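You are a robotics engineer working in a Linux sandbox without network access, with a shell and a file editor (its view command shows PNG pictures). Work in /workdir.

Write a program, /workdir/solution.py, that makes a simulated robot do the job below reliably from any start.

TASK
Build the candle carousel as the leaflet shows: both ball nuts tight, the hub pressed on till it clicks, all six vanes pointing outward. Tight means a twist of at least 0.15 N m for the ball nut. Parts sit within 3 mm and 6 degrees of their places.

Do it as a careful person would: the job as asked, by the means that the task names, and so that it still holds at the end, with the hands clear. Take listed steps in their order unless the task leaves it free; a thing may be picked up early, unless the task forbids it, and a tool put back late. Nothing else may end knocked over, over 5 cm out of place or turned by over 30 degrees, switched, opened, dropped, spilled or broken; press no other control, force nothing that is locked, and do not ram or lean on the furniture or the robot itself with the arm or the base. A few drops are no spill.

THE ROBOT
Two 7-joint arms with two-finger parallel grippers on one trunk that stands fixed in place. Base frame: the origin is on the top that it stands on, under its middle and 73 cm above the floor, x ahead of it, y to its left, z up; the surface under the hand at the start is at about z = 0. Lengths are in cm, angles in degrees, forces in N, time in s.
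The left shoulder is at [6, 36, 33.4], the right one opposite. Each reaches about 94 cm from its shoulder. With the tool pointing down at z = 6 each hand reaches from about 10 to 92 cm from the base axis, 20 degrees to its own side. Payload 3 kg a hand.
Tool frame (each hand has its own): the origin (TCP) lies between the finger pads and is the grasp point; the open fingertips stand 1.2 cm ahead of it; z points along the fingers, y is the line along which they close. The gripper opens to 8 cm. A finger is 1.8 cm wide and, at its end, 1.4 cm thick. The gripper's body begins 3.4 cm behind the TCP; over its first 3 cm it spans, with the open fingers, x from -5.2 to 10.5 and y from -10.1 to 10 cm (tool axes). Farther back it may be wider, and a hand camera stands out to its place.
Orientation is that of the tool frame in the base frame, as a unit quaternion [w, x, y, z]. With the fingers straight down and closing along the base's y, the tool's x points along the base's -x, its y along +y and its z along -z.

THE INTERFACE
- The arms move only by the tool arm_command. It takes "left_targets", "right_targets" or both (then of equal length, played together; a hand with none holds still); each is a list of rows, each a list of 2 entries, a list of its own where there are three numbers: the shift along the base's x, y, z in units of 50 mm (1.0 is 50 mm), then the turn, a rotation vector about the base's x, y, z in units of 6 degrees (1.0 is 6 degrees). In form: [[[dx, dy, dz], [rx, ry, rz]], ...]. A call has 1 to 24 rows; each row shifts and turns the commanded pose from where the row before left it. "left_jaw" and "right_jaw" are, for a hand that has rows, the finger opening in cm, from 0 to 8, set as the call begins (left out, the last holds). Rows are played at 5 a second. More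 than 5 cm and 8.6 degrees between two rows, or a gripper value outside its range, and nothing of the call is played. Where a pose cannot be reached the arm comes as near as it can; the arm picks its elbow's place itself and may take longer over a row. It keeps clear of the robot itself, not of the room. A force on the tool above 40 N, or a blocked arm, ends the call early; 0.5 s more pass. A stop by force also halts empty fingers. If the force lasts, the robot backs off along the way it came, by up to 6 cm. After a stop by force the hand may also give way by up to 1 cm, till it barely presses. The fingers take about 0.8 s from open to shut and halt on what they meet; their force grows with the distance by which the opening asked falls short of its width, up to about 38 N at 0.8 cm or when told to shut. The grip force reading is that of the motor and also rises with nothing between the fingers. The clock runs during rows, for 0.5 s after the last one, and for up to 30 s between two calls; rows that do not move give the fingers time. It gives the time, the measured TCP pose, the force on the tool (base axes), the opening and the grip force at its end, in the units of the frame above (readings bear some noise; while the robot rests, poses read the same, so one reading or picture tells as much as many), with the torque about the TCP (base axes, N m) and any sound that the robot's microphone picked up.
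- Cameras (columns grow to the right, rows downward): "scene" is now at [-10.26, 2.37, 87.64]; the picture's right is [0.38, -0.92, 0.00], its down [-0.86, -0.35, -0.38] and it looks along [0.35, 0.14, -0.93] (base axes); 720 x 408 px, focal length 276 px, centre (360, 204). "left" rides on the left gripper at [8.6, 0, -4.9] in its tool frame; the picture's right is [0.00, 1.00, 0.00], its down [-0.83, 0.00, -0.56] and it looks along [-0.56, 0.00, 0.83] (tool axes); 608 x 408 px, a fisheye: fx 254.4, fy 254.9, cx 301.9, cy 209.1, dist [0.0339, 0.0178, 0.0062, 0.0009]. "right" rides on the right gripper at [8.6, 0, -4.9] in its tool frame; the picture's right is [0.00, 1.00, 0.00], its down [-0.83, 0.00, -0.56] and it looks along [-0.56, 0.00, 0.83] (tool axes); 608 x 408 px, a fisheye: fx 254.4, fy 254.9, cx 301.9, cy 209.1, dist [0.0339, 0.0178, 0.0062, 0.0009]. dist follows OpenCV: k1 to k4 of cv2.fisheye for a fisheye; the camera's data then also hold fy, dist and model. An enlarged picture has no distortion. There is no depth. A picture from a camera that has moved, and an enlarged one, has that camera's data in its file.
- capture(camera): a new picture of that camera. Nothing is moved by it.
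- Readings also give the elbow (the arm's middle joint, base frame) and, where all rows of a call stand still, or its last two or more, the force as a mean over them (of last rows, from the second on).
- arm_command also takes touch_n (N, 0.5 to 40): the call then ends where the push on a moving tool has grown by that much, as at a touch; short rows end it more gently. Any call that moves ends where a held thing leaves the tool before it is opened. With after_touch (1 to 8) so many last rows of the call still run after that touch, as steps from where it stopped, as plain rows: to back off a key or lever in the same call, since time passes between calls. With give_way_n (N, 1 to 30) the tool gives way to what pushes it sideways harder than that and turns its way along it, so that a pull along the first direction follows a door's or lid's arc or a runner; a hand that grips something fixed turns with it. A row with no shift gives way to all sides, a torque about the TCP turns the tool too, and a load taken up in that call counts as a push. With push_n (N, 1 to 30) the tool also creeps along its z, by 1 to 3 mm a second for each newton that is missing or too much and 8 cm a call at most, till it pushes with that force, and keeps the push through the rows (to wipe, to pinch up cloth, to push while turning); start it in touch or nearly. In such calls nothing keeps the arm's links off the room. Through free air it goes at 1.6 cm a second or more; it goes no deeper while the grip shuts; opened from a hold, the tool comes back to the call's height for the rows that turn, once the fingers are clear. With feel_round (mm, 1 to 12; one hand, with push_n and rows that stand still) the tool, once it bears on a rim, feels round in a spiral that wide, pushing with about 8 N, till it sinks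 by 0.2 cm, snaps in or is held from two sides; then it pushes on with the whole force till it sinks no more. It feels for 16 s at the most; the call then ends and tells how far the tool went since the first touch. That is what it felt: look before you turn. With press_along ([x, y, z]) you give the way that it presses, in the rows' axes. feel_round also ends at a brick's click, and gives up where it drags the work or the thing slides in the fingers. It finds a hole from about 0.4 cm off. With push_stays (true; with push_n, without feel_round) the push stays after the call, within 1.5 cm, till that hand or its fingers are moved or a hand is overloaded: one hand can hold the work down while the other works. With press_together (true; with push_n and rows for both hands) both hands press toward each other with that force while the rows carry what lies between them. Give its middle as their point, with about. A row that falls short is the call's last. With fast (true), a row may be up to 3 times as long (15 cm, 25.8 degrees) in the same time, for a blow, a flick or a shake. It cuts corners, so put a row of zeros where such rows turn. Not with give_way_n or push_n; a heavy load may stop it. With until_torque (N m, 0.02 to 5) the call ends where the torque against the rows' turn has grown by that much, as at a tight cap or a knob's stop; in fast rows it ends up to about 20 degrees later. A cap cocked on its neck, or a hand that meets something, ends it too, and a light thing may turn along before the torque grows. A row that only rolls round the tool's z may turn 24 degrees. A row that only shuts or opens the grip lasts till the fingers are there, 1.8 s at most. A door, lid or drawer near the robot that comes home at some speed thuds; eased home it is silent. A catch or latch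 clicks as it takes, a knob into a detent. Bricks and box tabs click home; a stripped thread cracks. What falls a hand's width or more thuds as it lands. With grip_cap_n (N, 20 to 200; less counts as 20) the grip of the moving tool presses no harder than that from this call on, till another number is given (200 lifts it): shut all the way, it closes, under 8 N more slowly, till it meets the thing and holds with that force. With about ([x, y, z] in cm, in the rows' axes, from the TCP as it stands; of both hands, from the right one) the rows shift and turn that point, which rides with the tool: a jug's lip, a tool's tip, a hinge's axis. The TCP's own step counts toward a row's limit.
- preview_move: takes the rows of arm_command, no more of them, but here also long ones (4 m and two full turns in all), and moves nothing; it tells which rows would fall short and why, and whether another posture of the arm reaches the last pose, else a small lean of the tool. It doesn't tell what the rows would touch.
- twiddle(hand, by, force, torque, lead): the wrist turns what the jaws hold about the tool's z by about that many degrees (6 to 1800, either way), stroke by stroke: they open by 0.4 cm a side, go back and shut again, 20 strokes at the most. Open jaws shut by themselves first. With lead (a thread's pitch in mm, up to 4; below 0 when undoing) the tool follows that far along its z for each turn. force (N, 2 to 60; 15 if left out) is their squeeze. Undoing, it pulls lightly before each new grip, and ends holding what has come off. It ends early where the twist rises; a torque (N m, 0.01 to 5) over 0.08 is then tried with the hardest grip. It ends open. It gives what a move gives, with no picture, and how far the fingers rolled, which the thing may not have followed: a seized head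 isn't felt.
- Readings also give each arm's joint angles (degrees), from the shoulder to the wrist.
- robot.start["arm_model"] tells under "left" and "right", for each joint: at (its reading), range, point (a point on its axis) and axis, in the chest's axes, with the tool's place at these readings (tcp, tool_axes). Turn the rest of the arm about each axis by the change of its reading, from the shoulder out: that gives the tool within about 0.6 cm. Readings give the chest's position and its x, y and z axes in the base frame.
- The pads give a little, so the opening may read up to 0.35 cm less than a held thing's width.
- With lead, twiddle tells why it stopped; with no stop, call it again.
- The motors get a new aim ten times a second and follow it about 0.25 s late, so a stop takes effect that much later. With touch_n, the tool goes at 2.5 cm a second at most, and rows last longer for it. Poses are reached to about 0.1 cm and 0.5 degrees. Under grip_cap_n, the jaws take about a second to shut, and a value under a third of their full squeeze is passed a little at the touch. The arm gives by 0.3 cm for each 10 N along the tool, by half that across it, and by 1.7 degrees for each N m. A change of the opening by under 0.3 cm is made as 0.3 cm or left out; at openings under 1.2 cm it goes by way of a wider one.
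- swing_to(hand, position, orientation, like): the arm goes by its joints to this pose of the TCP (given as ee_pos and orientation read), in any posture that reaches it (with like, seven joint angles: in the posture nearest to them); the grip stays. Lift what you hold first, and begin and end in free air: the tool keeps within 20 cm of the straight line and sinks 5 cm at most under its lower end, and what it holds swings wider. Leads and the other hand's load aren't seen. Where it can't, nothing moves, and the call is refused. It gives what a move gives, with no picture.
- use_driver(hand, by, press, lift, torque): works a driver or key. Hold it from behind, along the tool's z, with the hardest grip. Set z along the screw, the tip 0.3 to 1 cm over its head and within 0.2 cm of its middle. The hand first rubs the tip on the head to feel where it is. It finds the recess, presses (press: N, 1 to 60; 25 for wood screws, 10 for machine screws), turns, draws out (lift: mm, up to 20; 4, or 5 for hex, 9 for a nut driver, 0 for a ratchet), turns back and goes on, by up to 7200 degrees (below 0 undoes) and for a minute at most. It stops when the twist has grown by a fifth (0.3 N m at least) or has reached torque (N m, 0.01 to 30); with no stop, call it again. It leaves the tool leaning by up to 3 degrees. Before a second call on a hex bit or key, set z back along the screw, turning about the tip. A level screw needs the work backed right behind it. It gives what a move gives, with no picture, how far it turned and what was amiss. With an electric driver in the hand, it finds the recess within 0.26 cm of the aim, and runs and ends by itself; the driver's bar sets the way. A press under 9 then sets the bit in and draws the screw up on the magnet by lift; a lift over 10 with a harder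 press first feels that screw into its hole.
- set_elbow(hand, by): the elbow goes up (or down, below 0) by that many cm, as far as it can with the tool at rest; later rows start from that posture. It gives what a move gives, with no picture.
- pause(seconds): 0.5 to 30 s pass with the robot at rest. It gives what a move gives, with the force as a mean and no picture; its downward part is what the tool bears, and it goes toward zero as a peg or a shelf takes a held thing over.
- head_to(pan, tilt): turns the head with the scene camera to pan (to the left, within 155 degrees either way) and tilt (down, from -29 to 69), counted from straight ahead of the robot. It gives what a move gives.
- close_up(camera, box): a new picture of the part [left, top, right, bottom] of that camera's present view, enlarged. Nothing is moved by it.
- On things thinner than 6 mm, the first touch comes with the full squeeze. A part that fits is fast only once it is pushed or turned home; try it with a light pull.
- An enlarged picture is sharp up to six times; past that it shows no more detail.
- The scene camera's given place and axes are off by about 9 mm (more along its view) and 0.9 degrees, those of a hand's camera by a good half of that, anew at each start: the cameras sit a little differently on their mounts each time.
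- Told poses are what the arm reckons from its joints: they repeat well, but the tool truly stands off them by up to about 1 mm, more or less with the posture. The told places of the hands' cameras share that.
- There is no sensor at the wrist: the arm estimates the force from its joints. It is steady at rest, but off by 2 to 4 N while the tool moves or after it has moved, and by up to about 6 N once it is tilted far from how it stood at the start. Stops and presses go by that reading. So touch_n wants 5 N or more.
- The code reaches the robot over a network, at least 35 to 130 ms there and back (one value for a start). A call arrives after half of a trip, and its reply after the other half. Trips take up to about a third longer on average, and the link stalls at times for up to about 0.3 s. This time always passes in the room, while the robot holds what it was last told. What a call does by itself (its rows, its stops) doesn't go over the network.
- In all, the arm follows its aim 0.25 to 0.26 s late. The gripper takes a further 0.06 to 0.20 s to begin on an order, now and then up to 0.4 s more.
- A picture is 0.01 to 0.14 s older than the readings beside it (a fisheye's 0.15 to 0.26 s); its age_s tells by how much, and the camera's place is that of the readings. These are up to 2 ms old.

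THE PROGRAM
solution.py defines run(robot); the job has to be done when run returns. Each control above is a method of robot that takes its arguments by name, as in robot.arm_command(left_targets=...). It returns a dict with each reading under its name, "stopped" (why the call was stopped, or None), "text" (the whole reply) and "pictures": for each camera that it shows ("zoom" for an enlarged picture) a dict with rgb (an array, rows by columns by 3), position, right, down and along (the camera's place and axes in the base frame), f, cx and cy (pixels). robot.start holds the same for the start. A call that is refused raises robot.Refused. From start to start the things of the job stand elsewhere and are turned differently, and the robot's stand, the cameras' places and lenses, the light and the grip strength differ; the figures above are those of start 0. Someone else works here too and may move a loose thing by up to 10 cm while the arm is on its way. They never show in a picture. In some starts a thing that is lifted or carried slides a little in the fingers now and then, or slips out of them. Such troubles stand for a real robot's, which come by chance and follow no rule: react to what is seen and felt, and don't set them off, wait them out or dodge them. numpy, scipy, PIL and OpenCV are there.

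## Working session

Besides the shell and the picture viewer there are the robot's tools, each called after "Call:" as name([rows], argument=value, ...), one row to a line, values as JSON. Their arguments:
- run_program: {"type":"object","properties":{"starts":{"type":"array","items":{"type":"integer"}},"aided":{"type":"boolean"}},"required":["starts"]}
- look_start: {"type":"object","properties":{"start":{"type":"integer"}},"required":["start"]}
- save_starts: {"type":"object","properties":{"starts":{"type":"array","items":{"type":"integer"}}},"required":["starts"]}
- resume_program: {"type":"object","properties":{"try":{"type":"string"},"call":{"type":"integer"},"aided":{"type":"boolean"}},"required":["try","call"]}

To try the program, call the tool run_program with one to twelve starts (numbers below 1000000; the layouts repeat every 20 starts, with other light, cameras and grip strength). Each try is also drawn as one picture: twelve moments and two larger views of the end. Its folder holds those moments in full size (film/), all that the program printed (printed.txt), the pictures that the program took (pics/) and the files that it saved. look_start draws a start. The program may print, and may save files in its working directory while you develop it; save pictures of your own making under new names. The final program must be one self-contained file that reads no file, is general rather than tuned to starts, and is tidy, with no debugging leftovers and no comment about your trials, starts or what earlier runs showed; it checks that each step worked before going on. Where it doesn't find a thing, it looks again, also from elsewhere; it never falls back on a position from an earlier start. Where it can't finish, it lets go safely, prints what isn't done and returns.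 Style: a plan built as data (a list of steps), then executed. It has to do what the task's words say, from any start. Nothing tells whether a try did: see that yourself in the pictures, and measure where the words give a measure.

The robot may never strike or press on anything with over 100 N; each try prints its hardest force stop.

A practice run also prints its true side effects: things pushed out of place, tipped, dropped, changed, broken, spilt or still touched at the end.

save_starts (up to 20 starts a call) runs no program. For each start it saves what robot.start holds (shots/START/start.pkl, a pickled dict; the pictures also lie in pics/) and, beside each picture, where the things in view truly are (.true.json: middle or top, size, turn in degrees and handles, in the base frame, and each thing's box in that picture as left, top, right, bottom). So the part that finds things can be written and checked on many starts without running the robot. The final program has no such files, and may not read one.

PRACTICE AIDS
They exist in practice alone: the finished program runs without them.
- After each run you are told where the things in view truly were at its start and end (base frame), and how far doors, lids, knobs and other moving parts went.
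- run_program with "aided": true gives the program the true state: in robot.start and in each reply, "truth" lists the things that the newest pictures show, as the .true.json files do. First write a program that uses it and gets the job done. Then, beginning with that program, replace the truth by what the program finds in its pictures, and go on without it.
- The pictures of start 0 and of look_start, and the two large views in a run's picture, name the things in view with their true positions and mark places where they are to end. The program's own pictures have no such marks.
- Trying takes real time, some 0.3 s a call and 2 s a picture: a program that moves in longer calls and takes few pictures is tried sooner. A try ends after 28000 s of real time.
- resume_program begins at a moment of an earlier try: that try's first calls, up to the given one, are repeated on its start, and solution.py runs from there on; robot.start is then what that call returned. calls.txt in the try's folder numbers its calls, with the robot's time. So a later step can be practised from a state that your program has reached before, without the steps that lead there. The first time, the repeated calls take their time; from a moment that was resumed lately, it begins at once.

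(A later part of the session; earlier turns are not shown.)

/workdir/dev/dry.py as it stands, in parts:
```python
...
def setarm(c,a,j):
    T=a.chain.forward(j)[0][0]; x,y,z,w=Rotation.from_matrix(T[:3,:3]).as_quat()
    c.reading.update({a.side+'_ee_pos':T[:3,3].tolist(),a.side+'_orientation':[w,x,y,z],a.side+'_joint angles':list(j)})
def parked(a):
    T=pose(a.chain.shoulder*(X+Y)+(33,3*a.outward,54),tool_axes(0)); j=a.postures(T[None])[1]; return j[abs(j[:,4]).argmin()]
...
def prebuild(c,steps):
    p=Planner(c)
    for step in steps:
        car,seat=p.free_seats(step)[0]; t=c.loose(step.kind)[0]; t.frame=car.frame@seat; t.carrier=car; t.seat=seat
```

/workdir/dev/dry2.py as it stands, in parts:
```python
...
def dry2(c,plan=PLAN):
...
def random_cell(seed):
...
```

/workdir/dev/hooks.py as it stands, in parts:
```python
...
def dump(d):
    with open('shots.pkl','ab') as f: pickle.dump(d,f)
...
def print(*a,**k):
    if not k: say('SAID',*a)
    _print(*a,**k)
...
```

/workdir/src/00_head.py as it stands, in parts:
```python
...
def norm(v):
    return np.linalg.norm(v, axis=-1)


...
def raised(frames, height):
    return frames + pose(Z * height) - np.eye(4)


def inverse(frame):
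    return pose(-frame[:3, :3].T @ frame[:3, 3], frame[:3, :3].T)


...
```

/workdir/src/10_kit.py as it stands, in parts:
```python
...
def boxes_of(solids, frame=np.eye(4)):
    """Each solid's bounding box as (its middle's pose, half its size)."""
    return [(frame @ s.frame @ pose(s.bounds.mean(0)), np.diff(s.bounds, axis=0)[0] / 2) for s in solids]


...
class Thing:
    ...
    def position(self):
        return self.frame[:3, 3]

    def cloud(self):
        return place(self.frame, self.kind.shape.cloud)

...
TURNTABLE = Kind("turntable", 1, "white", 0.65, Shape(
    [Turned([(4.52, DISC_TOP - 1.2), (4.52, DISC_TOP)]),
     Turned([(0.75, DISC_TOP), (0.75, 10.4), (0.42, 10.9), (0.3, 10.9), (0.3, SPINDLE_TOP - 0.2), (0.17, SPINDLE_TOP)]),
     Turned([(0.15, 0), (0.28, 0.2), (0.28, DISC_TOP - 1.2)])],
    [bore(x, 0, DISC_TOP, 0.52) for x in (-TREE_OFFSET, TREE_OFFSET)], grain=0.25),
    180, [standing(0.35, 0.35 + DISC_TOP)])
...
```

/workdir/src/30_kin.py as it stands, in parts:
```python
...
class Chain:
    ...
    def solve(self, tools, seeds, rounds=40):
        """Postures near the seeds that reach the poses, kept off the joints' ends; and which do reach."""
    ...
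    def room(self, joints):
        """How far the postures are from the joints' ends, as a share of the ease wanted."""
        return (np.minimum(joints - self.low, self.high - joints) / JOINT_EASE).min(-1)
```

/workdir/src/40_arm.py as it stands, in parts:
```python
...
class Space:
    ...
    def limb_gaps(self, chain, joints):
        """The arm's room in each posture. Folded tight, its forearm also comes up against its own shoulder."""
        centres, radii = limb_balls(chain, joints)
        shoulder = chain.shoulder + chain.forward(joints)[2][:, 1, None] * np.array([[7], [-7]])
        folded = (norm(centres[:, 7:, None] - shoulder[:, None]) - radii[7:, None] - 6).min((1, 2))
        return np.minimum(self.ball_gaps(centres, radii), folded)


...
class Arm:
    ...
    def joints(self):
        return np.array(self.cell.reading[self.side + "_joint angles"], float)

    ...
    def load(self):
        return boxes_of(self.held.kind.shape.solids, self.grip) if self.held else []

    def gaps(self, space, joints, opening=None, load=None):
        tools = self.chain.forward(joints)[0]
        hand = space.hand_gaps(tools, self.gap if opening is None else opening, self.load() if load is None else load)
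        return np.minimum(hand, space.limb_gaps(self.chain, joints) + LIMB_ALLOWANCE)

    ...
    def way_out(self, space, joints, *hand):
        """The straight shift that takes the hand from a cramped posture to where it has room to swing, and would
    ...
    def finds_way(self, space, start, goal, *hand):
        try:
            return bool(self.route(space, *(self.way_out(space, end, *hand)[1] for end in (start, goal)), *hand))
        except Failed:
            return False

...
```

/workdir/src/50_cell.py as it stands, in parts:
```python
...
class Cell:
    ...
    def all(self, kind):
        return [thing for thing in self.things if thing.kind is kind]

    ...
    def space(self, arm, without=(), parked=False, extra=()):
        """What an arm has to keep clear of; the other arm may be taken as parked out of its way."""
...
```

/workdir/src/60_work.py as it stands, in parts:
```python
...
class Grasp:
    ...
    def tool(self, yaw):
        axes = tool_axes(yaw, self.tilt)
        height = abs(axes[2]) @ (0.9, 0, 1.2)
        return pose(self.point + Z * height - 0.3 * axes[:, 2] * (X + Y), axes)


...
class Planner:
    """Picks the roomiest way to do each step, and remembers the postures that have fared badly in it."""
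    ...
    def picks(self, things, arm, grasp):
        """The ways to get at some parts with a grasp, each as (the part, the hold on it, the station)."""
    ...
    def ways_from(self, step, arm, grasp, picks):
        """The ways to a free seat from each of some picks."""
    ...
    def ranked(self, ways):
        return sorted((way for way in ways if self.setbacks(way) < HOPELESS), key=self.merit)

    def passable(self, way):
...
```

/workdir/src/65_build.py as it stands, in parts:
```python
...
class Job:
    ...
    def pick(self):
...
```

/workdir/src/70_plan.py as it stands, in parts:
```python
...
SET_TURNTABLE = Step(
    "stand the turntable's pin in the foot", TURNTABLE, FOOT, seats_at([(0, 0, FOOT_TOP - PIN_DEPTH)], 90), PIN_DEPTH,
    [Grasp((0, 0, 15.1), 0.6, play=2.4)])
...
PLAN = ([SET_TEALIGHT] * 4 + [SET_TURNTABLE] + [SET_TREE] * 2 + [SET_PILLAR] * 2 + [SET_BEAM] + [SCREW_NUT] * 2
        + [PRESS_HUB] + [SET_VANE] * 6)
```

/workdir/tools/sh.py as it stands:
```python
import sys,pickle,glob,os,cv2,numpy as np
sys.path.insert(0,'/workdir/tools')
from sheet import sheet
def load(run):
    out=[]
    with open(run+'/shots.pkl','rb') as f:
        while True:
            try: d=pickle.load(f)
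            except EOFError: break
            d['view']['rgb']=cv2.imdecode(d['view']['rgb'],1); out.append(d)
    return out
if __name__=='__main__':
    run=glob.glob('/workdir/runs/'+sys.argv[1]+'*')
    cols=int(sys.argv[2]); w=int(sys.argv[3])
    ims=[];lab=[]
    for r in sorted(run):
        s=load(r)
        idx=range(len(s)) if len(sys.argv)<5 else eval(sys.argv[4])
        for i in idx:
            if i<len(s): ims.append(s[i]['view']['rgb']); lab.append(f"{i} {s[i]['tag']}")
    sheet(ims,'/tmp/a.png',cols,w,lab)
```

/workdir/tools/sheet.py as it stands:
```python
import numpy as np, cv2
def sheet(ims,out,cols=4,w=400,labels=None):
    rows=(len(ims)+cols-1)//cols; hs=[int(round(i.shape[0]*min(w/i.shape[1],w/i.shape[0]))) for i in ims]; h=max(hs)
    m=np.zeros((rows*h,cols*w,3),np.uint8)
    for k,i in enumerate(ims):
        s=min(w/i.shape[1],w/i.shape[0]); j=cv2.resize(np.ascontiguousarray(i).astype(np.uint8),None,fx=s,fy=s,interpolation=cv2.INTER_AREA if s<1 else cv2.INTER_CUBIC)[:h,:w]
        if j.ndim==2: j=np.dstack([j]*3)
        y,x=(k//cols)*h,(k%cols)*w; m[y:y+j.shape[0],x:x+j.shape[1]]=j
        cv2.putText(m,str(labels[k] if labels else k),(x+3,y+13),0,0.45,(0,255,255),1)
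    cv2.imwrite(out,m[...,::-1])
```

Call:
resume_program(try="052_start111", call=279)

```text
start 111: the program ran to its end; ended at 1876 s after 802 calls; force stops 0; side effects: none; picture: runs/053_start111/film.png
truly, at the start (base frame, cm): carousel foot middle [36.4, 16.1, 7.4], turned -88.0 degrees; tall tealight middle [13.8, 3.7, 1.0], turned -67.0 degrees; tall tealight middle [16.3, -6.8, 1.0], turned -91.0 degrees; tall tealight middle [25.3, -12.6, 1.0], turned -68.0 degrees; tall tealight middle [10.8, -17.2, 1.0], turned -110.0 degrees; turntable with spindle middle [42.5, -3.0, 9.3], turned -90.0 degrees; turned tree middle [39.0, -12.7, 3.5], turned -90.0 degrees; turned pillar middle [21.5, 6.9, 5.3], turned -84.0 degrees; turned tree middle [39.0, -18.3, 3.5], turned -90.0 degrees; turned pillar middle [31.5, -9.7, 5.3], turned -76.0 degrees; cross beam middle [41.8, 48.1, 0.5], turned -76.0 degrees; wooden vane middle [24.5, 49.9, 1.9], turned -90.0 degrees; wooden vane middle [29.7, 49.9, 1.9], turned -90.0 degrees; wooden vane middle [34.9, 49.9, 1.9], turned -90.0 degrees; wooden vane middle [24.5, 35.9, 1.9], turned -90.0 degrees; wooden vane middle [29.7, 35.9, 1.9], turned -90.0 degrees
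truly, at the end (base frame, cm): carousel foot middle [36.6, 16.0, 7.4], turned -87.0 degrees; tall tealight middle [42.5, 20.8, 2.2], turned 71.0 degrees; tall tealight middle [30.1, 20.1, 2.2], turned -118.0 degrees; tall tealight middle [43.0, 11.9, 2.2], turned -51.0 degrees; tall tealight middle [30.6, 11.3, 2.2], turned 163.0 degrees; turntable with spindle middle [36.6, 16.0, 9.5], turned -87.0 degrees; turned tree middle [33.7, 15.8, 5.7], turned -27.0 degrees; turned pillar middle [36.9, 8.2, 7.2], turned -132.0 degrees; turned tree middle [39.5, 16.2, 5.7], turned 17.0 degrees; turned pillar middle [36.2, 23.8, 7.2], turned 35.0 degrees; cross beam middle [36.6, 16.0, 13.0], turned 93.0 degrees; wooden vane middle [33.9, 10.8, 19.0], turned -117.0 degrees; wooden vane middle [39.3, 21.3, 19.0], turned 63.0 degrees; wooden vane middle [39.8, 11.1, 19.0], turned -57.0 degrees; wooden vane middle [33.4, 21.0, 19.0], turned 123.0 degrees; wooden vane middle [42.5, 16.3, 19.0], turned 3.0 degrees
the right arm can't get there; trying again
the hub has slipped out of the fingers; trying again
the vane sits askew in the fingers; trying again
the carousel is built
```

```bash
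cd /workdir; grep -E "^(SAID|TROUBLE|STATE|WAY|TURNS|END)" runs/053_start111/log.txt | cut -c1-190 | grep -v "WAY none" | head -70; cat /tmp/r1.txt
```

```text
STATE 6 call 279 real 569
WAY tree [ 39.03 -12.54   0.37] left tilt -55 yaws -60 -165 cost 2.39 0.49 1.5 [ 57.  69.  -1.  46.  -3. 120.  -3.] [  65.    7.  -10.  164. -104.   51.  -11.] cpu 11.15
WAY tree [ 39.03 -12.54   0.37] left tilt -55 yaws -60 -165 cost 2.62 0.49 1.73 [ 57.  69.  -1.  46.  -3. 120.  -3.] [  66.    8.  -10.  162. -102.   51.  -12.] cpu 11.69
WAY tree [ 39.03 -12.54   0.37] left tilt -55 yaws -60 -165 cost 3.58 0.49 2.71 [ 57.  69.  -1.  46.  -3. 120.  -3.] [  65.    9.  -10.  160. -102.   50.  -14.] cpu 1.97
WAY tree [ 39.03 -12.54   0.37] left tilt -55 yaws -60 165 cost 5.77 0.49 4.77 [ 57.  69.  -1.  46.  -3. 120.  -3.] [  53.    2.  -14.  171. -155.   49.   -3.] cpu 22.66
WAY tree [ 39.03 -12.54   0.37] right tilt -55 yaws 120 180 cost 3.37 1.01 1.87 [ 61.  20.  -7. 139. -53.  64. -23.] [ 82.  34.  -9. 117. -81.  48. -37.] cpu 9.75
WAY tree [ 39.03 -12.54   0.37] right tilt -55 yaws 120 180 cost 2.28 1.01 1.17 [ 61.  20.  -7. 139. -53.  64. -23.] [ 81.  32.  -9. 120. -82.  48. -36.] cpu 7.82
WAY tree [ 39.03 -12.54   0.37] right tilt -55 yaws 120 180 cost 2.89 1.01 1.78 [ 61.  20.  -7. 139. -53.  64. -23.] [ 80.  31.  -9. 122. -84.  48. -34.] cpu 1.91
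WAY tree [ 39.03 -12.54   0.37] right tilt -55 yaws 120 -165 cost 3.9 1.01 2.72 [ 61.  20.  -7. 139. -53.  64. -23.] [  86.   29.  -20.  127. -104.   35.  -27.] cpu 2.28
WAY tree [ 39.03 -12.54   0.37] left tilt -55 yaws -60 165 cost 6.17 0.49 4.77 [ 57.  69.  -1.  46.  -3. 120.  -3.] [  53.    2.  -14.  171. -155.   49.   -3.] cpu 25.31
WAY tree [ 39.03 -12.54   0.37] right tilt -55 yaws 120 180 cost 3.37 1.01 1.87 [ 61.  20.  -7. 139. -53.  64. -23.] [ 82.  34.  -9. 117. -81.  48. -37.] cpu 8.76
WAY tree [ 39.03 -12.54   0.37] right tilt -55 yaws 120 180 cost 2.28 1.01 1.17 [ 61.  20.  -7. 139. -53.  64. -23.] [ 81.  32.  -9. 120. -82.  48. -36.] cpu 8.24
WAY tree [ 39.03 -12.54   0.37] right tilt -55 yaws 120 180 cost 2.89 1.01 1.78 [ 61.  20.  -7. 139. -53.  64. -23.] [ 80.  31.  -9. 122. -84.  48. -34.] cpu 2.1
WAY tree [ 39.03 -12.54   0.37] right tilt -55 yaws 120 -165 cost 3.9 1.01 2.72 [ 61.  20.  -7. 139. -53.  64. -23.] [  86.   29.  -20.  127. -104.   35.  -27.] cpu 2.57
WAY tree [ 39.03 -12.54   0.37] left tilt -55 yaws -60 165 cost 6.17 0.49 4.77 [ 57.  69.  -1.  46.  -3. 120.  -3.] [  53.    2.  -14.  171. -155.   49.   -3.] cpu 23.96
WAY tree [ 39.03 -12.54   0.37] right tilt -55 yaws 120 180 cost 3.37 1.01 1.87 [ 61.  20.  -7. 139. -53.  64. -23.] [ 82.  34.  -9. 117. -81.  48. -37.] cpu 8.89
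WAY tree [ 39.03 -12.54   0.37] right tilt -55 yaws 120 180 cost 2.28 1.01 1.17 [ 61.  20.  -7. 139. -53.  64. -23.] [ 81.  32.  -9. 120. -82.  48. -36.] cpu 8.1
WAY tree [ 39.03 -12.54   0.37] right tilt -55 yaws 120 180 cost 2.89 1.01 1.78 [ 61.  20.  -7. 139. -53.  64. -23.] [ 80.  31.  -9. 122. -84.  48. -34.] cpu 2.16
WAY tree [ 39.03 -12.54   0.37] right tilt -55 yaws 120 -165 cost 3.9 1.01 2.72 [ 61.  20.  -7. 139. -53.  64. -23.] [  86.   29.  -20.  127. -104.   35.  -27.] cpu 2.6
WAY tree [ 39.03 -12.54   0.37] right tilt -55 yaws 120 180 cost 2.97 1.01 1.87 [ 61.  20.  -7. 139. -53.  64. -23.] [ 82.  34.  -9. 117. -81.  48. -37.] cpu 9.92
WAY tree [ 39.03 -12.54   0.37] right tilt -55 yaws 120 -178 cost 2.33 1.01 1.21 [ 61.  20.  -7. 139. -53.  64. -23.] [ 81.  31.  -9. 121. -86.  46. -33.] cpu 2.82
SAID the right arm can't get there; trying again
TROUBLE the right arm can't get there
STATE r1 call 375 real 1142
STATE 7 call 405 real 1272
WAY pillar [ 52. -18.   0.] right tilt 0 yaws -75 -42 cost 1.02 0.0 0.9 [ 21.  10.   0. 139.   0.  31.  96.] [ 55.   3.  -0. 125.   0.  53.  97.] cpu 1.43
STATE 8 call 439 real 1423
WAY pillar [ 46. -24.   0.] right tilt 0 yaws -60 33 cost 1.1 0.0 0.9 [ 17.  -0.  -0. 153.   0.  27.  77.] [63. 24.  0. 94.  0. 62. 31.] cpu 1.07
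STATE 9 call 470 real 1533
WAY beam [41.74 48.06  0.07] left tilt 0 yaws 103 -87 cost 1.53 0.68 0.03 [-25.  13.   0. 158.   1.   9.  78.] [ 37. -16.   1. 155.   0.  41. -49.] cpu 1.47
STATE 10 call 519 real 1658
WAY ball nut [ 31.24 -14.08   0.08] right tilt 0.0 yaws 105 92 cost 0.66 0.13 0.0 [ 41.   9.   0. 166.   0.   5. -64.] [ 55.  11.  -0. 129.  -0.  40. -37.] cpu 0.96
TURNS right 6.18
STATE 11 call 634 real 2333
WAY ball nut [ 34.37 -24.05   0.04] left tilt 0.0 yaws -45 107 cost 1.25 0.0 0.55 [65. 43. -0. 99. -0. 38. 20.] [-27. -38.  59. 165.  46.  47.  97.] cpu 1.13
TURNS left 6.3
STATE 12 call 755 real 3109
WAY hub [ 52. -33.   0.] right tilt 0 yaws -45 49 cost 0.59 0.0 0.0 [  4.  17.   0. 144.   0.  19.  49.] [ 59.  16.  -0. 114.  -0.  49.  10.] cpu 1.3
SAID the hub has slipped out of the fingers; trying again
TROUBLE the hub has slipped out of the fingers
STATE r2 call 770 real 3138
WAY hub [ 51.96 -32.98   0.02] right tilt 0 yaws -65 34 cost 0.19 0.0 0.0 [  4.  17.   0. 144.   0.  19.  68.] [ 59.  16.  -0. 114.  -0.  49.  25.] cpu 0.99
STATE 13 call 814 real 3276
WAY vane [34.99 39.97  0.46] right tilt 0 yaws -91 -177 cost 0.82 0.56 0.0 [  65.   74.    9.   39.  -10.   68. -198.] [  62.   12.   -0.  117.    0.   51. -121.] cpu 0.86
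STATE 14 call 850 real 3370
WAY vane [34.94 53.98  0.47] left tilt 0 yaws -90 -57 cost 0.99 0.26 0.0 [ -29.    4.   -1.  167.   -1.    9. -119.] [ 34. -19.   1. 154.   0.  45. -22.] cpu 1.23
STATE 15 call 885 real 3457
WAY vane [29.76 53.99  0.48] left tilt -15 yaws -90 62 cost 2.61 1.29 0.18 [-38.   1.  -7. 168. -90.  11. -46.] [ 25. -24.  -2. 158.  19.  48.  73.] cpu 2.78
STATE 16 call 919 real 3546
WAY vane [29.69 39.98  0.45] left tilt 15 yaws -90 3 cost 3.76 1.26 1.3 [ -37.   16.    9.  153. -150.  -20.   32.] [ 29. -25.   3. 163. -15.  30.  47.] cpu 3.81
STATE 17 call 956 real 3673
WAY vane [24.53 53.99  0.5 ] left tilt -15 yaws -89 -118 cost 4.21 1.37 1.53 [ 28.  15. -46. 159. 150.  -7. 105.] [ 42. -21.   2. 155. -17.  52. -63.] cpu 2.73
SAID the vane sits askew in the fingers; trying again
TROUBLE the vane sits askew in the fingers
STATE r3 call 984 real 3735
STATE 18 call 1003 real 3795
WAY vane [24.42 39.99  0.44] left tilt -54 yaws 91 91 cost 3.57 2.53 0.63 [-43.   6.   3. 170.  48.  56.   5.] [-66.  15.  35. 157.  48.  53.  17.] cpu 1.11
WAY vane [34.79 39.96  0.45] right tilt 0 yaws -90 123 cost 2.68 0.69 1.13 [  65.   73.   11.   39.  -11.   68. -199.] [ 62.  17.  -0. 110.   0.  53. -61.] cpu 1.55
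STATE 19 call 1069 real 3963
SAID the carousel is built
END cpu 411.12
r0 teL0 teL0 teL1 teL1 tuL0 trR3 [tu30] trR3 piR1 piL1 beL1 baR2 baL1 huL0 vaR4 vaL5 vaR1 vaR3 vaL3 vaL3 cpu 81
r1 teL0 teL1 teL2 teR3 tuR0 trR1 trR3 piL1 piL2 beL1 baR2 baL1 huL0 vaL5 vaL4 vaR1 vaR2 vaL3 vaL3 cpu 51
r2 teL0 teL0 teL1 teL1 tuL0 trL2 [tu180] trR2 piR1 piR1 beR2 baR2 FAIL(no hand can take a ball nut to its place) huR0 vaR5 vaL4 vaR1 vaR2 vaL3 vaL3 cpu 164
r3 teL0 teL1 teL1 [MOVE pil [ 30. -19.]->[46.  0.]] teR0 tuR0 trR2 [tu180] trR2 piR1 piR1 beL2 baR3 baL1 huL0 vaR3 vaL4 vaR1 vaR2 vaL3 vaL3 cpu 105
r4 teL0 teL1 teR2 teR3 tuR0 trR3 [tu-30] trL3 piL1 piR1 beL1 baR1 [fo-21] baL0 huL0 vaL1 vaR2 vaL3 vaL4 vaL4 [shunt]L4 vaR3 cpu 111
r5 teL0 teL1 teL1 teL1 tuL0 trL2 trR3 piR1 piR2 beL1 baR2 baL1 huL0 vaR3 vaL4 vaR1 vaR2 vaL3 vaL3 cpu 44
r6 teL0 teR1 teL2 teL4 tuL1 trL2 trL2 piL1 piR1 beL1 baR2 [fo-21] baL1 huL0 vaL1 vaR2 vaL3 vaL4 vaL4 [shunt]L3 vaL4 cpu 61
r7 teL0 teL1 teL2 teL2 tuL0 trL2 trL2 piL1 piR2 beR2 baR1 [fo-21] baL0 huL0 vaL0 vaR2 vaL3 vaL4 vaL4 [shunt]L4 vaL4 cpu 75
r8 teL0 teL0 teR1 teR1 tuR0 trR4 [MOVE hub [ 47. -17.]->[ 52. -33.]] [tu180] trR3 piR1 piR1 beL1 baR1 baL1 huR1 vaR1 vaL1 vaL3 vaL4 vaL4 [shunt]L4 vaR3 cpu 118
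r9 teL0 teL1 teL2 teL2 tuL0 trR3 [tu180] trR3 piR1 piR1 beL4 baR1 [fo-14] baL0 huL0 vaL0 vaR2 vaL3 vaL4 vaL4 [shunt]L3 vaL5 cpu 154
r10 teL0 teL0 teL1 teR5 tuR0 trR2 [tu180] trR2 piR1 piL1 beL1 baR2 baL1 huL0 vaR3 vaL5 vaR1 vaR3 vaL3 vaL3 cpu 62
r11 teL0 teL1 teL2 teL3 tuL0 trR2 trR4 piL1 piL2 beL1 baR2 [fo-21] baL3 huL0 vaL5 vaL4 vaR1 vaR3 vaL3 vaL3 cpu 85
r12 teL0 teL0 teR1 teR2 tuR0 trR2 trR3 piR1 piR1 beL1 baR2 [fo-21] baL1 huL0 vaL1 vaR2 vaL3 vaL4 vaL4 [shunt]L4 vaL4 cpu 72
r13 teL0 teL1 teL2 teR3 tuR0 trR2 [tu180] trR2 piL1 piL1 beL2 baR2 baL1 huL0 vaR3 vaL4 vaR1 vaR2 vaL3 vaL3 cpu 99
r14 teL1 teL1 teR2 teL3 tuL0 trR2 [tu180] trR2 piR1 piR1 beL1 baR2 [fo-21] baL0/NOBRACE huL0 vaR4 vaL4 vaR1 vaR3 vaL3 vaL3 cpu 156
r15 teL0 teL0 teR1 teR2 tuR0 trR3 [tu180] trR4 piR1 piR1 beL1 baR1 baL1 huL0 vaL0 vaR2 vaL3 vaL4 vaL4 [shunt]L4 vaL4 cpu 140
r16 teL0 teL1 teL1 teL6 tuL0 trR3 [tu180] trR4 piR1 piL1 beL1 baR3 baL3 huL0 vaR3 vaL4 vaR1 vaR2 vaL3 vaL3 cpu 60
r17 teL0 teL1 teR2 teR2 tuR0 trR2 trR3 piR1 piR1 beL3 baR2 [fo-21] baL1/NOBRACE huR1 vaR1 vaL1 vaL3 vaL3 vaL4 [shunt]L4 vaL4 cpu 63
r18 teL0 teL1 teR1 teR3 tuR0 trR5 trR4 piR1 piL2 beL1 baR1 baL1 huL0 vaR4 vaL5 vaR1 vaR2 vaL3 vaL3 cpu 43
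r19 teL0 teL0 teR1 teR2 tuR0 trR2 [tu180] trR3 piR1 piR1 beL1 baR1 [fo-21] baL0 huL1 vaL0 vaR1 vaL3 vaL4 vaL4 [shunt]L3 vaL4 cpu 109
r20 teL0 teL2 teL2 teL3 tuL0 trL2 trR3 piR1 piR2 beR1 baR0 baL1 huL1 vaL5 vaL4 vaR1 vaR2 vaL3 vaL3 cpu 77
r21 teL0 teL1 teR2 teL4 tuL1 trL2 [tu180] trL1 piL1 piR2 beL1 baR1 [fo-21] baL0 huL2 vaL1 vaR1 vaL3 vaL4 vaL4 [shunt]L3 vaL5 cpu 122
r22 teL1 teR1 teR2 teL4 tuL0 trL2 trR3 piR1 piR2 beL1 baR2 baL1 huL3 vaR3 vaL5 vaR1 vaR2 vaL3 vaL3 cpu 111
r23 teL0 teL0 teR1 teL3 tuL0 trL3 [tu180] trL3 piL1 piL1 beL0 baR1 baL1 huL0 vaL1 vaR2 vaL3 vaL4 vaL4 [shunt]L3 vaL4 cpu 93
r24 teL0 teL0 teR1 teL8 FAIL(no hand can take a turntable to its place) trR3 trR4 piR1 piR1 beR2 baR0 baL1 huL0 vaL1 vaR1 vaL3 vaL4 vaL4 [shunt]L3 vaL5 cpu 332
r25 teL0 teL1 teL1 teR5 tuR0 trR2 trR3 piR1 piR1 beL1 baR2 baL1 huL0 vaR4 vaL4 vaR1 vaR2 vaL3 vaL3 cpu 31
r26 teL1 teL1 teL1 teL1 tuL0 trR3 trR3 piR1 piL1 beL1 baR1 baL1 huL0 vaR4 vaL5 vaR1 vaR3 vaL3 vaL3 cpu 33
r27 teL0 teL0 teL1 teL5 FAIL(no hand can take a turntable to its place) trR3 [tu180] trR2 piR1 piR1 beL1 baR2 baL1 huL0 vaL1 vaR2 vaL3 vaL4 vaL4 [shunt]L3 vaL4 cpu 231
r28 teL0 teL0 teL0 teL1 tuL0 trR2 [tu180] trR2 piR1 piL1 beL1 baR2 baL1 huL0 vaR3 vaL4 vaR1 vaR2 vaL3 vaL3 cpu 63
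r29 teL0 teL0 teL2 teL3 tuL1 trL2 trR3 piR1 piR1 beL3 baR2 [fo-21] baL0 huL0 vaL0 vaR2 vaL3 vaL4 vaL4 [shunt]L4 vaL4 cpu 77
```

View /workdir/runs/053_start111/film.png

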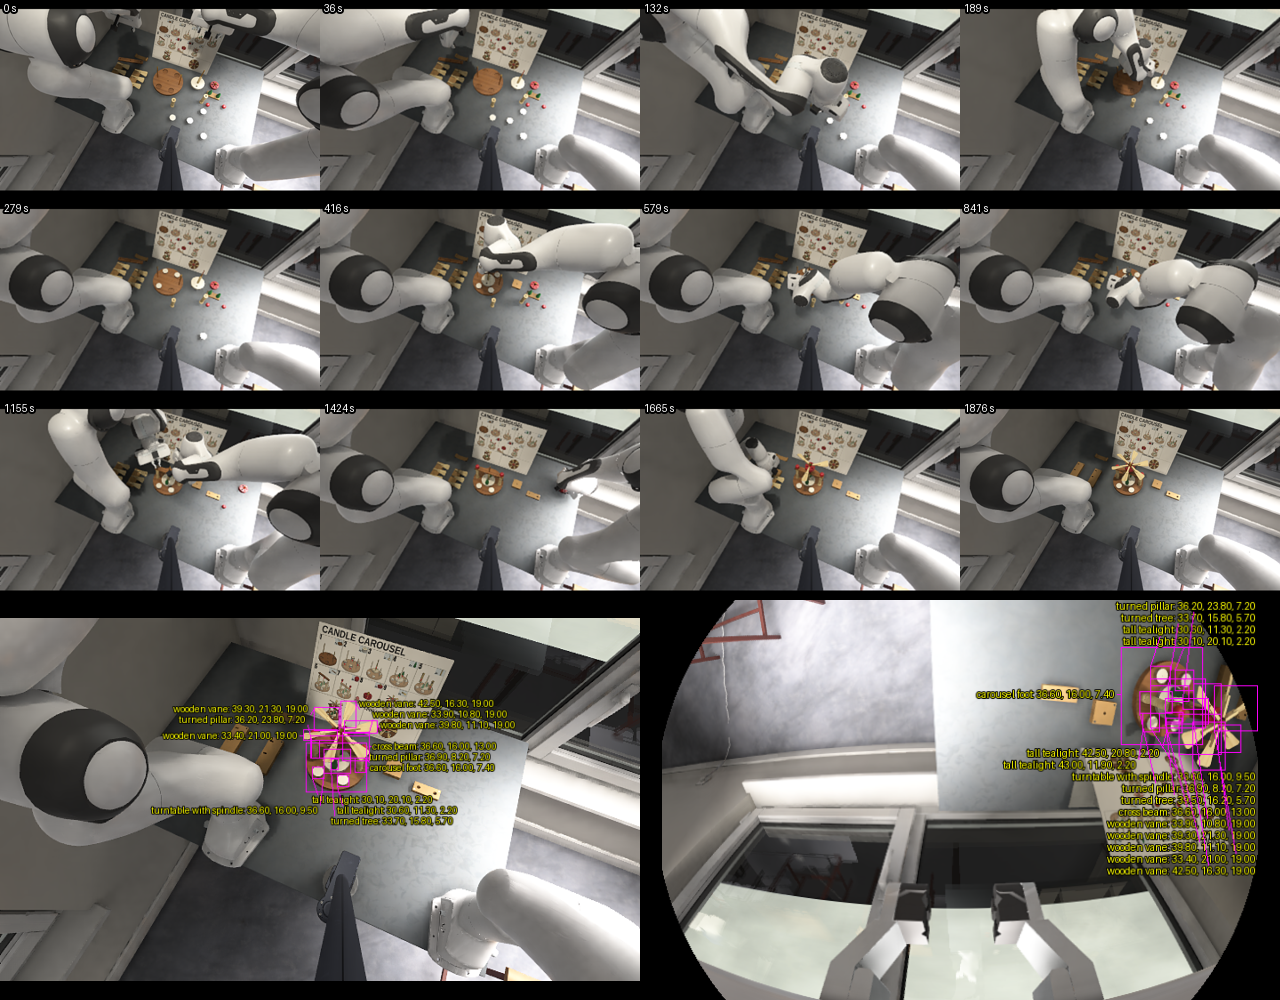

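```bash
cd /workdir; cat dev/dry.py | head -60; cat dev/off.py
```

```text
exec(open('/workdir/dev/off.py').read())
def setarm(c,a,j):
    T=a.chain.forward(j)[0][0]; x,y,z,w=Rotation.from_matrix(T[:3,:3]).as_quat()
    c.reading.update({a.side+'_ee_pos':T[:3,3].tolist(),a.side+'_orientation':[w,x,y,z],a.side+'_joint angles':list(j)})
def parked(a):
    T=pose(a.chain.shoulder*(X+Y)+(33,3*a.outward,54),tool_axes(0)); j=a.postures(T[None])[1]; return j[abs(j[:,4]).argmin()]
def dry(c,steps,verbose=True):
    p=Planner(c); out=[]
    for step in steps:
        t=time.process_time(); p.shunned=[]
        w=p.choose(step)
        if not w and step.kind is VANE:
            w=p.choose(SHUNT_VANE)
            if w:
                out.append('[shunt%d %s %.1f]'%(w.grasp.tilt,w.carrier.position[:2].round(),w.cost)); setarm(c,w.arm,w.put.joints); w.thing.frame=w.carrier.frame; c.things.remove(w.carrier); w=p.choose(step)
        if step.kind is NUT and (not w or w.put.cost>step.bearable):
            ft,seat=p.free_seats(step)[0]; f=ft.frame; ax=pose(place(f,-seat[:3,3])); o=[]; T=lambda a: ax@upright((0,0,0),a)@inverse(ax)@f
            for a in (0,-7,-14,-21,7,14,21):
                c.relocate(ft,T(a)); w=p.choose(step)
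                if w: o.append((round(w.cost+bool(a)*(.2+abs(a)/200+2*c.is_crowded(ft)),1),a))
            out.append('[swivel %s]'%sorted(o)[:3]); c.relocate(ft,f)
            if o:
                a_,g_,s_=p.handhold(c.all(BEAM)[0],SET_BEAM.grasps,min(o)[1]); out.append('by %s %s %d %.1f'%(a_.side,g_.point,g_.tilt,s_.cost))
                c.relocate(ft,T(min(o)[1])); w=p.choose(step)
        if (not w or w.put.cost>step.bearable) and step.kind is TREE:
            tt=c.all(TURNTABLE)[0]; f=tt.frame; o=[]
            for a in range(-150,181,30):
                c.relocate(tt,f@upright((0,0,0),a)); w=p.choose(step)
                if w: o.append((round(w.cost,1),a))
            out.append('[spin %s]'%sorted(o)[:2])
            c.relocate(tt,f); a_,g_,s_=p.handhold(tt,[SPINDLE_GRASP],min(o)[1]); out.append('by %s %.1f'%(a_.side,s_.cost))
            if o: c.relocate(tt,f@upright((0,0,0),min(o)[1])); w=p.choose(step)
        if not w: out.append('FAIL '+step.kind.name); continue
        if step.put_back: c.things.append(Thing(step.put_back.carrier,w.thing.frame))
        o=c.other(w.arm); setarm(c,o,parked(o)); setarm(c,w.arm,w.put.joints)
        b=''
        if step.braces:
            setarm(c,w.arm,w.arm.chain.solve(w.put.tool[None],w.put.joints)[0][0])
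            try:
                g,s=p.brace(step,w); b='/%s%d:%.1f'%('b' if g.width>1 else 'rod',g.tilt,s.cost)
                o.route(c.space(o),o.joints,s.joints,g.opening,[])
            except Failed: b+='/NOBRACE'
            setarm(c,w.arm,w.put.joints)
        car=w.carrier; w.thing.frame=car.frame@w.seat; w.thing.carrier=car; w.thing.seat=w.seat
        out.append('%s:%s%d%s/%.1f%s%s'%(step.kind.name[:3],w.arm.side[0],w.grasp.tilt,'R' if w.grasp.yaws==(180,) and step.kind is VANE else '',w.cost,b,'(%ds)'%(time.process_time()-t) if time.process_time()-t>6 else ''))
    return ' '.join(out).replace('np.float64','')

def prebuild(c,steps):
    p=Planner(c)
    for step in steps:
        car,seat=p.free_seats(step)[0]; t=c.loose(step.kind)[0]; t.frame=car.frame@seat; t.carrier=car; t.seat=seat
import sys,glob,json,pickle,time
sys.path.insert(0,'/workdir/tools')
from sh import load
from sheet import sheet
for f in sorted(glob.glob('/workdir/src/*.py')): exec(compile(open(f).read(),f,'exec'))
np.set_printoptions(precision=2,suppress=True,linewidth=170)
def views(run):
    out=[]
    for d in load(glob.glob('/workdir/runs/'+run+'*')[0]):
        v=View.__new__(View); v.load=[]; v.__dict__.update(d['view']); v.meta=d; v.cache={}; out.append(v)
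    return out
def truth(n):
    f=glob.glob(f'/workdir/shots/{n%20}/**/*scene.true.json',recursive=True)[0]
    return json.load(open(f))
def draw(view,shape,frame,img=None,col=(0,255,0),k=1,others=()):
    if img is None: img=cv2.resize(view.rgb,None,fx=k,fy=k,interpolation=cv2.INTER_CUBIC)
    p,_=outline(view,shape,frame,others)
    for u,v in (view.project(place(frame,p))+0.5)*k-0.5:
        if 0<=int(round(v))<img.shape[0] and 0<=int(round(u))<img.shape[1]: img[int(round(v)),int(round(u))]=col
    return img
def cal11(n,tags=('wide',)):
    CAL=pickle.load(open('/tmp/cal11.pkl','rb')); V=[v for v in views(f'011_start{n}') if v.meta['tag'] in tags]
    for v in V:
        v.camera=v.told@CAL[n,v.meta['side']][0]
        if v.dist is not None: v.grey=table_grey(v)
    return V
def flat_rgb(v,z,xs=(0,72),ys=(-58,64),g=0.2):
    P=np.stack(np.meshgrid(np.arange(xs[1],xs[0],-g),np.arange(ys[1],ys[0],-g),[z],indexing='ij'),-1)[:,:,0]
    return v.sample(v.rgb,v.project(P))*v.shows(P)[...,None]
def ray(v,px):
    d=(np.array(px,float)-v.centre)/v.focal; r=norm(d)
    if v.dist is not None:
        th=r
        for _ in range(20): th=r/np.polyval([*v.dist[::-1],1],th**2)
        loc=np.r_[d/r*np.sin(th),np.cos(th)]
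    else: loc=unit(np.r_[d,1])
    return v.camera[:3,:3]@loc
def onz(v,px,z=0):
    d=ray(v,px); return v.eye+d*(z-v.eye[2])/d[2]
def tri(*obs):
    A=np.zeros((3,3));b=np.zeros(3)
    for v,px in obs:
        d=ray(v,px);M=np.eye(3)-np.outer(d,d);A+=M;b+=M@v.eye
    return np.linalg.solve(A,b)
def fits(run):
    F=[]
    try:
        with open(glob.glob('/workdir/runs/'+run+'*')[0]+'/fits.pkl','rb') as f:
            while True: F.append(pickle.load(f))
    except EOFError: return F
def dimfit(vs,shape,frame,free=(1,1,1,0,0,0,1,1,0),others=(),reaches=(10,8,6,4,3,2)):
    """pose + radial %, vertical %, y-extra %"""
    from scipy.optimize import least_squares
    free=np.array(free,bool); x=np.zeros(9)
    def W(x,p): return place(pose(frame[:3,3]+x[:3],turn(x[3:6])@frame[:3,:3]),p*(1+np.array([x[6],x[6]+x[8],x[7]])/100))
    for reach in reaches:
        fd=[]
        for v in vs:
            p,t=outline(v,shape,pose(frame[:3,3]+x[:3],turn(x[3:6])@frame[:3,:3]),others)
            if len(p)>5: fd.append((v,p,*nearest_edges(v,W(x,p),t@frame[:3,:3].T,reach if v.dist is None else min(reach,3))))
        def res(z):
            y=x.copy(); y[free]=z
            return np.concatenate([np.sum((v.project(W(y,p))-px)*n,1)*np.sqrt(w) for v,p,px,n,w in fd])
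        r=least_squares(res,x[free],loss='cauchy',f_scale=reach/5); x[free]=r.x
    return frame[:3,3]+x[:3],x[3:6],x[6:],np.median(abs(r.fun))
def getcell(run,state):
    class R: Refused=Exception
    d=pickle.load(open(glob.glob(f'/workdir/runs/{run}*/state_{state}.pkl')[0],'rb'))
    src=open('/workdir/dev/hooks.py').read(); ns=dict(globals(),NCALL=[0]); exec(src[src.index('def restore'):src.index('_undone=')],ns)
    return ns['restore'](R(),d)
```

```bash
cd /workdir; grep -n -A45 "STATE 6 call" runs/053_start111/log.txt | grep -v "^.*WAY" | head -5; grep -n -B12 -A3 "TROUBLE the right arm can" runs/053_start111/log.txt | cut -c1-260
```

```text
1:STATE 6 call 279 real 569
28-  #280 arm_c r 2 {'right_jaw': 7.1} t 578.7 [33.67 17.44 11.68] F [ 0.7 -0.3 -1.6] g 7.06   
29-  #281 swing r 0  t 580.3 [33.7  17.42 18.12] F [ 1.5  0.2 -1.2] g 7.06   
30-  #282 swing r 0  t 581.7 [33.68 17.41 31.16] F [-0.6 -0.2 -1.6] g 7.06   
31-  #283 swing r 0  t 583.4 [42.11  2.36 16.3 ] F [-0.6  0.4 -0.4] g 7.06   
175-  fit tree [13] m 0.57 [ 39.07 -12.66   0.37] d [ 0.04 -0.13 -0.  ] [ 0. -0. -0.] lean 0.03
176-  #368 arm_c r 1  t 792.5 [ 38.97 -12.42   9.45] F [ 0.8 -1.4  0.4] g 3.96   
177-  #369 arm_c r 15 {'touch_n': 8} t 796.0 [ 38.95 -12.43   3.19] F [-0.2  0.  -0.1] g 3.96   
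178-  fit tree [14, 13] m 0.61 [ 39.12 -12.67   0.52] d [ 0.04 -0.01  0.15] [0.  0.1 0. ] lean 0.09
179-  #371 arm_c r 2 {'right_jaw': 0.0} t 797.6 [ 38.95 -12.43   3.19] F [-0.3  0.1 -0.1] g 2.38   
180-  #372 arm_c r 8  t 799.8 [ 38.98 -12.47   9.56] F [ 1.5 -2.3 -1.6] g 2.38   
181-  fit tree [15] m 0.53 [ 39.25 -12.68   6.9 ] d [0.12 0.05 0.01] [-0.3  0.1 -0. ] lean 0.27
182-  fit tree [15] m 0.23 [ 38.95 -12.4    6.07] d [-0.18  0.33 -0.82] [8.  4.3 0. ] lean 9.21
183-  #374 swing r 0  t 803.3 [30.59 18.72 34.44] F [ 1.5 -1.6 -1.5] g 2.38   
184-  REFUSED swing_to it found no way there; nothing moved [ 82.  17.  -6. 122. -74.  53. -50.] [75.5, 4.6, 2.3, 120.2, -66.8, 60.1, -64.4]
185-  #375 preview right hand would fall short: row 1 (row 1: the arm would meet the other arm; short by 0.7 cm and 0.0 degrees; no clear posture reaches the last pose from here; it does with the tool turned by [9.0, 0.0, 12.0] degrees about the base axes)
186-SAID the right arm can't get there; trying again
187:TROUBLE the right arm can't get there
188-STATE r1 call 375 real 1142
189-  #378 arm_c r 1  t 805.8 [30.59 18.66 36.48] F [ 0.2 -1.7 -2.8] g 2.38   
190-  #379 swing r 0  t 808.3 [35.55 13.82 33.23] F [ 0.7 -1.7 -0.1] g 2.38   
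```

```bash
cd /workdir; cat > /tmp/q6.py <<'E'
import sys
seed=int(sys.argv[1]); sys.argv[1:]=[]
exec(open('/workdir/dev/dry2.py').read())
c=random_cell(seed); prebuild(c,PLAN[:4])
for a in c.arms: setarm(c,a,parked(a))
print([(t.kind.name[:3],*t.position[:2].round(1).tolist()) for t in c.things if t.kind.name not in('vane','tealight')])
tt=c.all(TURNTABLE)[0]
print('near',[(t.kind.name,round(cKDTree(t.cloud()).query(tt.cloud())[0].min(),1)) for t in c.things if t is not tt and norm((t.position-tt.position)[:2])<14])
p=Planner(c); step=SET_TURNTABLE
for arm in c.arms:
    g=step.grasps[0]; pk=p.picks([tt],arm,g); w=p.ranked(p.ways_from(step,arm,g,pk)); print(arm.side,len(pk),len(w))
    if w:
        way=w[0]; load=boxes_of(tt.kind.shape.solids,inverse(way.hold)); sp=c.space(arm,[tt],parked=True)
        print('gaps',arm.gaps(sp,np.array([way.pick.joints,way.put.joints]),0.6,load), 'out',arm.way_out(sp,way.pick.joints,0.6,load)[0], p.passable(way))
E
(timeout 300 python3 /tmp/q6.py 24 > /tmp/a24.txt 2>&1 &  timeout 300 python3 /tmp/q6.py 27 > /tmp/a27.txt 2>&1; wait); cat /tmp/a24.txt /tmp/a27.txt
```

```text
[('foo', 34.2, 16.9), ('lea', 51.6, 22.1), ('tur', 42.5, -3.0), ('tre', 39.1, -12.6), ('tre', 39.1, -18.3), ('bea', 43.4, 42.3), ('hub', 47.8, -12.6), ('pil', 21.0, 2.0), ('pil', 30.1, -2.5), ('bal', 40.7, -23.2), ('bal', 19.4, -15.8)]
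near [('tree', np.float64(4.5)), ('hub', np.float64(3.6)), ('pillar', np.float64(6.7))]
left 23 46
gaps [2.3 2. ] out [0. 0. 0.] True
right 21 42
gaps [2.3 2. ] out [0. 0. 0.] True
[('foo', 36.3, 16.8), ('lea', 52.7, 23.9), ('tur', 42.5, -3.0), ('tre', 39.0, -12.6), ('tre', 39.0, -18.2), ('hub', 52.3, -16.0), ('pil', 28.3, -4.7), ('pil', 31.3, -8.0), ('bal', 16.3, -13.2), ('bal', 21.7, -10.9), ('bea', 39.7, 53.5)]
near [('tree', np.float64(4.5)), ('pillar', np.float64(6.5))]
left 23 46
gaps [2.3 2. ] out [0. 0. 0.] True
right 21 42
gaps [2.3 2. ] out [0. 0. 0.] True
```

```bash
cd /workdir; cat > /tmp/q7.py <<'E'
import sys
seed=int(sys.argv[1]); sys.argv[1:]=[]
exec(open('/workdir/dev/dry2.py').read())
c=random_cell(seed)
print([(t.kind.name[:3],*t.position[:2].round(1).tolist()) for t in c.things if t.kind.name in('tealight',)])
print(dry2(c,PLAN[:4]))
a=c.left; print(a.joints.round(), a.tool[:3,3], a.tool[:3,2])
sp=c.space(a,parked=True); print('gap',a.gaps(sp,a.joints[None]), 'limb',sp.limb_gaps(a.chain,a.joints[None]),'out',a.way_out(sp,a.joints))
t=time.process_time(); print('to park',a.finds_way(sp,a.joints,parked(a)),time.process_time()-t)
tt=c.all(TURNTABLE)[0]
p=Planner(c); step=SET_TURNTABLE
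for arm in c.arms:
    g=step.grasps[0]; pk=p.picks([tt],arm,g); w=p.ranked(p.ways_from(step,arm,g,pk)); print(arm.side,len(pk),len(w))
    if w:
        way=w[0]; t=time.process_time(); print(way.pick.joints.round(),arm.finds_way(c.space(arm,parked=True),arm.joints,way.pick.joints,3,[]),time.process_time()-t)
pickle.dump((a.joints,),open(f'/tmp/j{seed}.pkl','wb'))
E
(timeout 400 python3 /tmp/q7.py 24 > /tmp/a24.txt 2>&1 &  timeout 400 python3 /tmp/q7.py 27 > /tmp/a27.txt 2>&1; wait); cat /tmp/a24.txt /tmp/a27.txt
```

```text
[('tea', 21.7, -8.2), ('tea', 28.3, -8.9), ('tea', 14.0, 0.3), ('tea', 24.0, -17.0)]
teL0 teL0 teR1 teL8
[  44.   17.  -20.  148. -160.  -17. -203.] [29.26 22.64  6.25] [ 0.  0. -1.]
gap [2.12] limb [15.08] out (array([0., 0., 0.]), array([  44.31,   16.72,  -19.94,  148.25, -160.29,  -16.93, -203.21]))
to park False 5.384403024999983
left 23 46
[  47.    7.   -0.  129.    0.   44. -163.] False 4.846996332000003
right 21 42
[ 42.   1.   0. 137.   0.  42. -93.] True 0.13761161399997945
[('tea', 9.9, -4.2), ('tea', 33.1, -27.1), ('tea', 20.1, -5.4), ('tea', 14.7, 2.7)]
teL0 teL0 teL1 teL5
[ 94.  10. -43. 163. -61.  42. -16.] [30.4  21.51  6.53] [ 0.4   0.58 -0.71]
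gap [0.95] limb [4.36] out (array([0., 2., 0.]), array([ 92.58,   8.76, -45.38, 165.35, -66.19,  41.72, -14.56]))
to park False 4.595617603000001
left 23 46
[  47.    7.   -0.  129.   -0.   44. -118.] False 5.145328587000002
right 21 42
[ 42.   1.   0. 137.  -0.  42.  42.] True 0.1387493329999998
```

```bash
cd /workdir; cat > /tmp/q8.py <<'E'
import sys
seed=int(sys.argv[1]); sys.argv[1:]=[]
exec(open('/workdir/dev/dry2.py').read())
c=random_cell(seed); prebuild(c,PLAN[:4]); a=c.left; setarm(c,c.right,parked(c.right)); j=pickle.load(open(f'/tmp/j{seed}.pkl','rb'))[0]; setarm(c,a,j)
c.reading['left_finger_gap']=4.6
sp=c.space(a,parked=True); print(a.chain.low,a.chain.high, parked(a).round())
T=a.tool
for dz in range(0,30,3):
    q,r=a.chain.solve(raised(T,dz)[None],j,20); j=q[0]; print(dz,r,j.round(),a.gaps(sp,q),sp.limb_gaps(a.chain,q),a.chain.room(q))
for TRAVEL_ROOM in (2.2,1.6,1.1):
    t=time.process_time(); print(TRAVEL_ROOM,a.finds_way(sp,a.joints,parked(a)),time.process_time()-t)
E
(timeout 400 python3 /tmp/q8.py 24 > /tmp/a24.txt 2>&1 &  timeout 400 python3 /tmp/q8.py 27 > /tmp/a27.txt 2>&1; wait); cat /tmp/a24.txt /tmp/a27.txt; cat src/30_kin.py
```

```text
[-164.  -99. -164.    6. -164.  -33. -209.] [164.  99. 164. 174. 164. 179. 119.] [ -5. -39.  -0. 124.   0.  95.  -5.]
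0 [ True] [  44.   17.  -20.  148. -160.  -17. -203.] [2.12] [15.07] [0.26]
3 [ True] [  58.   13.  -34.  149. -161.  -22. -202.] [2.3] [13.29] [0.21]
6 [ True] [  80.    9.  -55.  149. -163.  -27. -200.] [2.3] [11.08] [0.1]
9 [ True] [ 110.    9.  -87.  149. -162.  -32. -201.] [2.3] [8.94] [0.11]
12 [False] [ 134.   11. -110.  148. -162.  -32. -201.] [2.3] [9.52] [0.08]
15 [False] [ 148.   14. -126.  147. -163.  -32. -200.] [2.3] [11.21] [0.07]
18 [False] [ 156.   17. -134.  145. -163.  -32. -200.] [2.3] [13.05] [0.07]
21 [False] [ 159.   21. -139.  142. -163.  -32. -200.] [2.3] [12.6] [0.07]
24 [False] [ 161.   24. -143.  138. -163.  -32. -201.] [2.3] [12.08] [0.07]
27 [False] [ 162.   27. -146.  134. -163.  -32. -201.] [2.3] [11.67] [0.07]
2.2 False 5.045629595
1.6 True 0.5714467699999997
1.1 True 0.5891175980000005
[-164.  -99. -164.    6. -164.  -33. -209.] [164.  99. 164. 174. 164. 179. 119.] [ -5. -39.  -0. 124.  -0.  95.  -5.]
0 [ True] [ 94.  10. -43. 163. -61.  42. -16.] [0.95] [4.36] [1.08]
3 [ True] [ 95.   0. -45. 165. -62.  50. -19.] [0.95] [3.36] [0.92]
6 [ True] [ 95. -10. -45. 166. -63.  59. -22.] [1.43] [2.86] [0.82]
9 [ True] [ 94. -19. -44. 166. -62.  68. -25.] [2.3] [2.89] [0.78]
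12 [ True] [ 93. -27. -41. 166. -61.  75. -28.] [2.3] [3.37] [0.79]
15 [ True] [ 92. -33. -38. 165. -59.  82. -31.] [2.3] [4.22] [0.86]
18 [ True] [ 91. -38. -35. 164. -57.  87. -34.] [2.3] [5.36] [0.99]
21 [ True] [ 91. -42. -33. 162. -55.  92. -37.] [2.3] [5.3] [1.17]
24 [ True] [ 91. -45. -30. 160. -53.  97. -39.] [2.3] [4.24] [1.4]
27 [ True] [ 91. -47. -27. 157. -52. 101. -42.] [2.3] [3.56] [1.68]
2.2 False 4.766677382999999
1.6 True 0.19800338699999998
1.1 True 0.30462517499999997


# ---------------------------------------------------------------------------- kinematics

JOINT_EASE = np.array([15, 15, 15, 10, 15, 12, 15], float)


class Chain:
    """The joints of one arm. All methods work on many postures at once."""

    def __init__(self, model, chest):
        self.at = np.array(model["at"], float)
        self.low, self.high = np.array(model["range"], float).T
        self.points = place(chest, model["point"])
        self.axes = unit(np.array(model["axis"]) @ chest[:3, :3].T)
        self.tool = chest @ pose(model["tcp"], Rotation.from_matrix(np.array(model["tool_axes"]).T).as_matrix())
        self.shoulder = self.points[0]
        self.outward = np.sign(self.shoulder[1])

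    def forward(self, joints):
        """The tool's poses, and a point on each joint's axis with that axis."""
        joints = np.atleast_2d(joints)
        axes, origin = np.tile(np.eye(3), (len(joints), 1, 1)), np.zeros((len(joints), 3))
        points, directions = [], []
        for point, axis, angle in zip(self.points, self.axes, (joints - self.at).T):
            points.append(axes @ point + origin)
            directions.append(axes @ axis)
            axes = axes @ turn(angle[:, None] * axis)
            origin = points[-1] - axes @ point
        tools = np.tile(np.eye(4), (len(joints), 1, 1))
        tools[:, :3, :3] = axes @ self.tool[:3, :3]
        tools[:, :3, 3] = axes @ self.tool[:3, 3] + origin
        return tools, np.stack(points, 1), np.stack(directions, 1)

    def solve(self, tools, seeds, rounds=40):
        """Postures near the seeds that reach the poses, kept off the joints' ends; and which do reach."""
        joints = np.array(np.broadcast_to(seeds, (len(tools), 7)), float)
        for done in range(rounds + 1):
            now, points, axes = self.forward(joints)
            miss = np.concatenate([
                (tools[:, :3, 3] - now[:, :3, 3]) / 30,
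                np.radians(turn_vector(tools[:, :3, :3] @ now[:, :3, :3].transpose(0, 2, 1)))], 1)
            if done == rounds:
                return joints, norm(miss) < 0.004
            rates = np.concatenate([np.cross(axes, now[:, None, :3, 3] - points) / 30, axes], 2)
            back = rates @ np.linalg.inv(rates.transpose(0, 2, 1) @ rates + 1e-4 * np.eye(6))
            ease = 0.3 * (np.clip(joints, self.low + JOINT_EASE, self.high - JOINT_EASE) - joints)
            ease = ease * (done < rounds - 4)
            ease -= np.einsum("nij,nkj,nk->ni", back, rates, ease)
            step = np.degrees(np.einsum("nij,nj->ni", back, miss)) + ease
            step *= np.minimum(1, 20 / (abs(step).max(1, keepdims=True) + 1e-9))
            joints = np.clip(joints + step, self.low + 1, self.high - 1)

    def room(self, joints):
        """How far the postures are from the joints' ends, as a share of the ease wanted."""
        return (np.minimum(joints - self.low, self.high - joints) / JOINT_EASE).min(-1)
```

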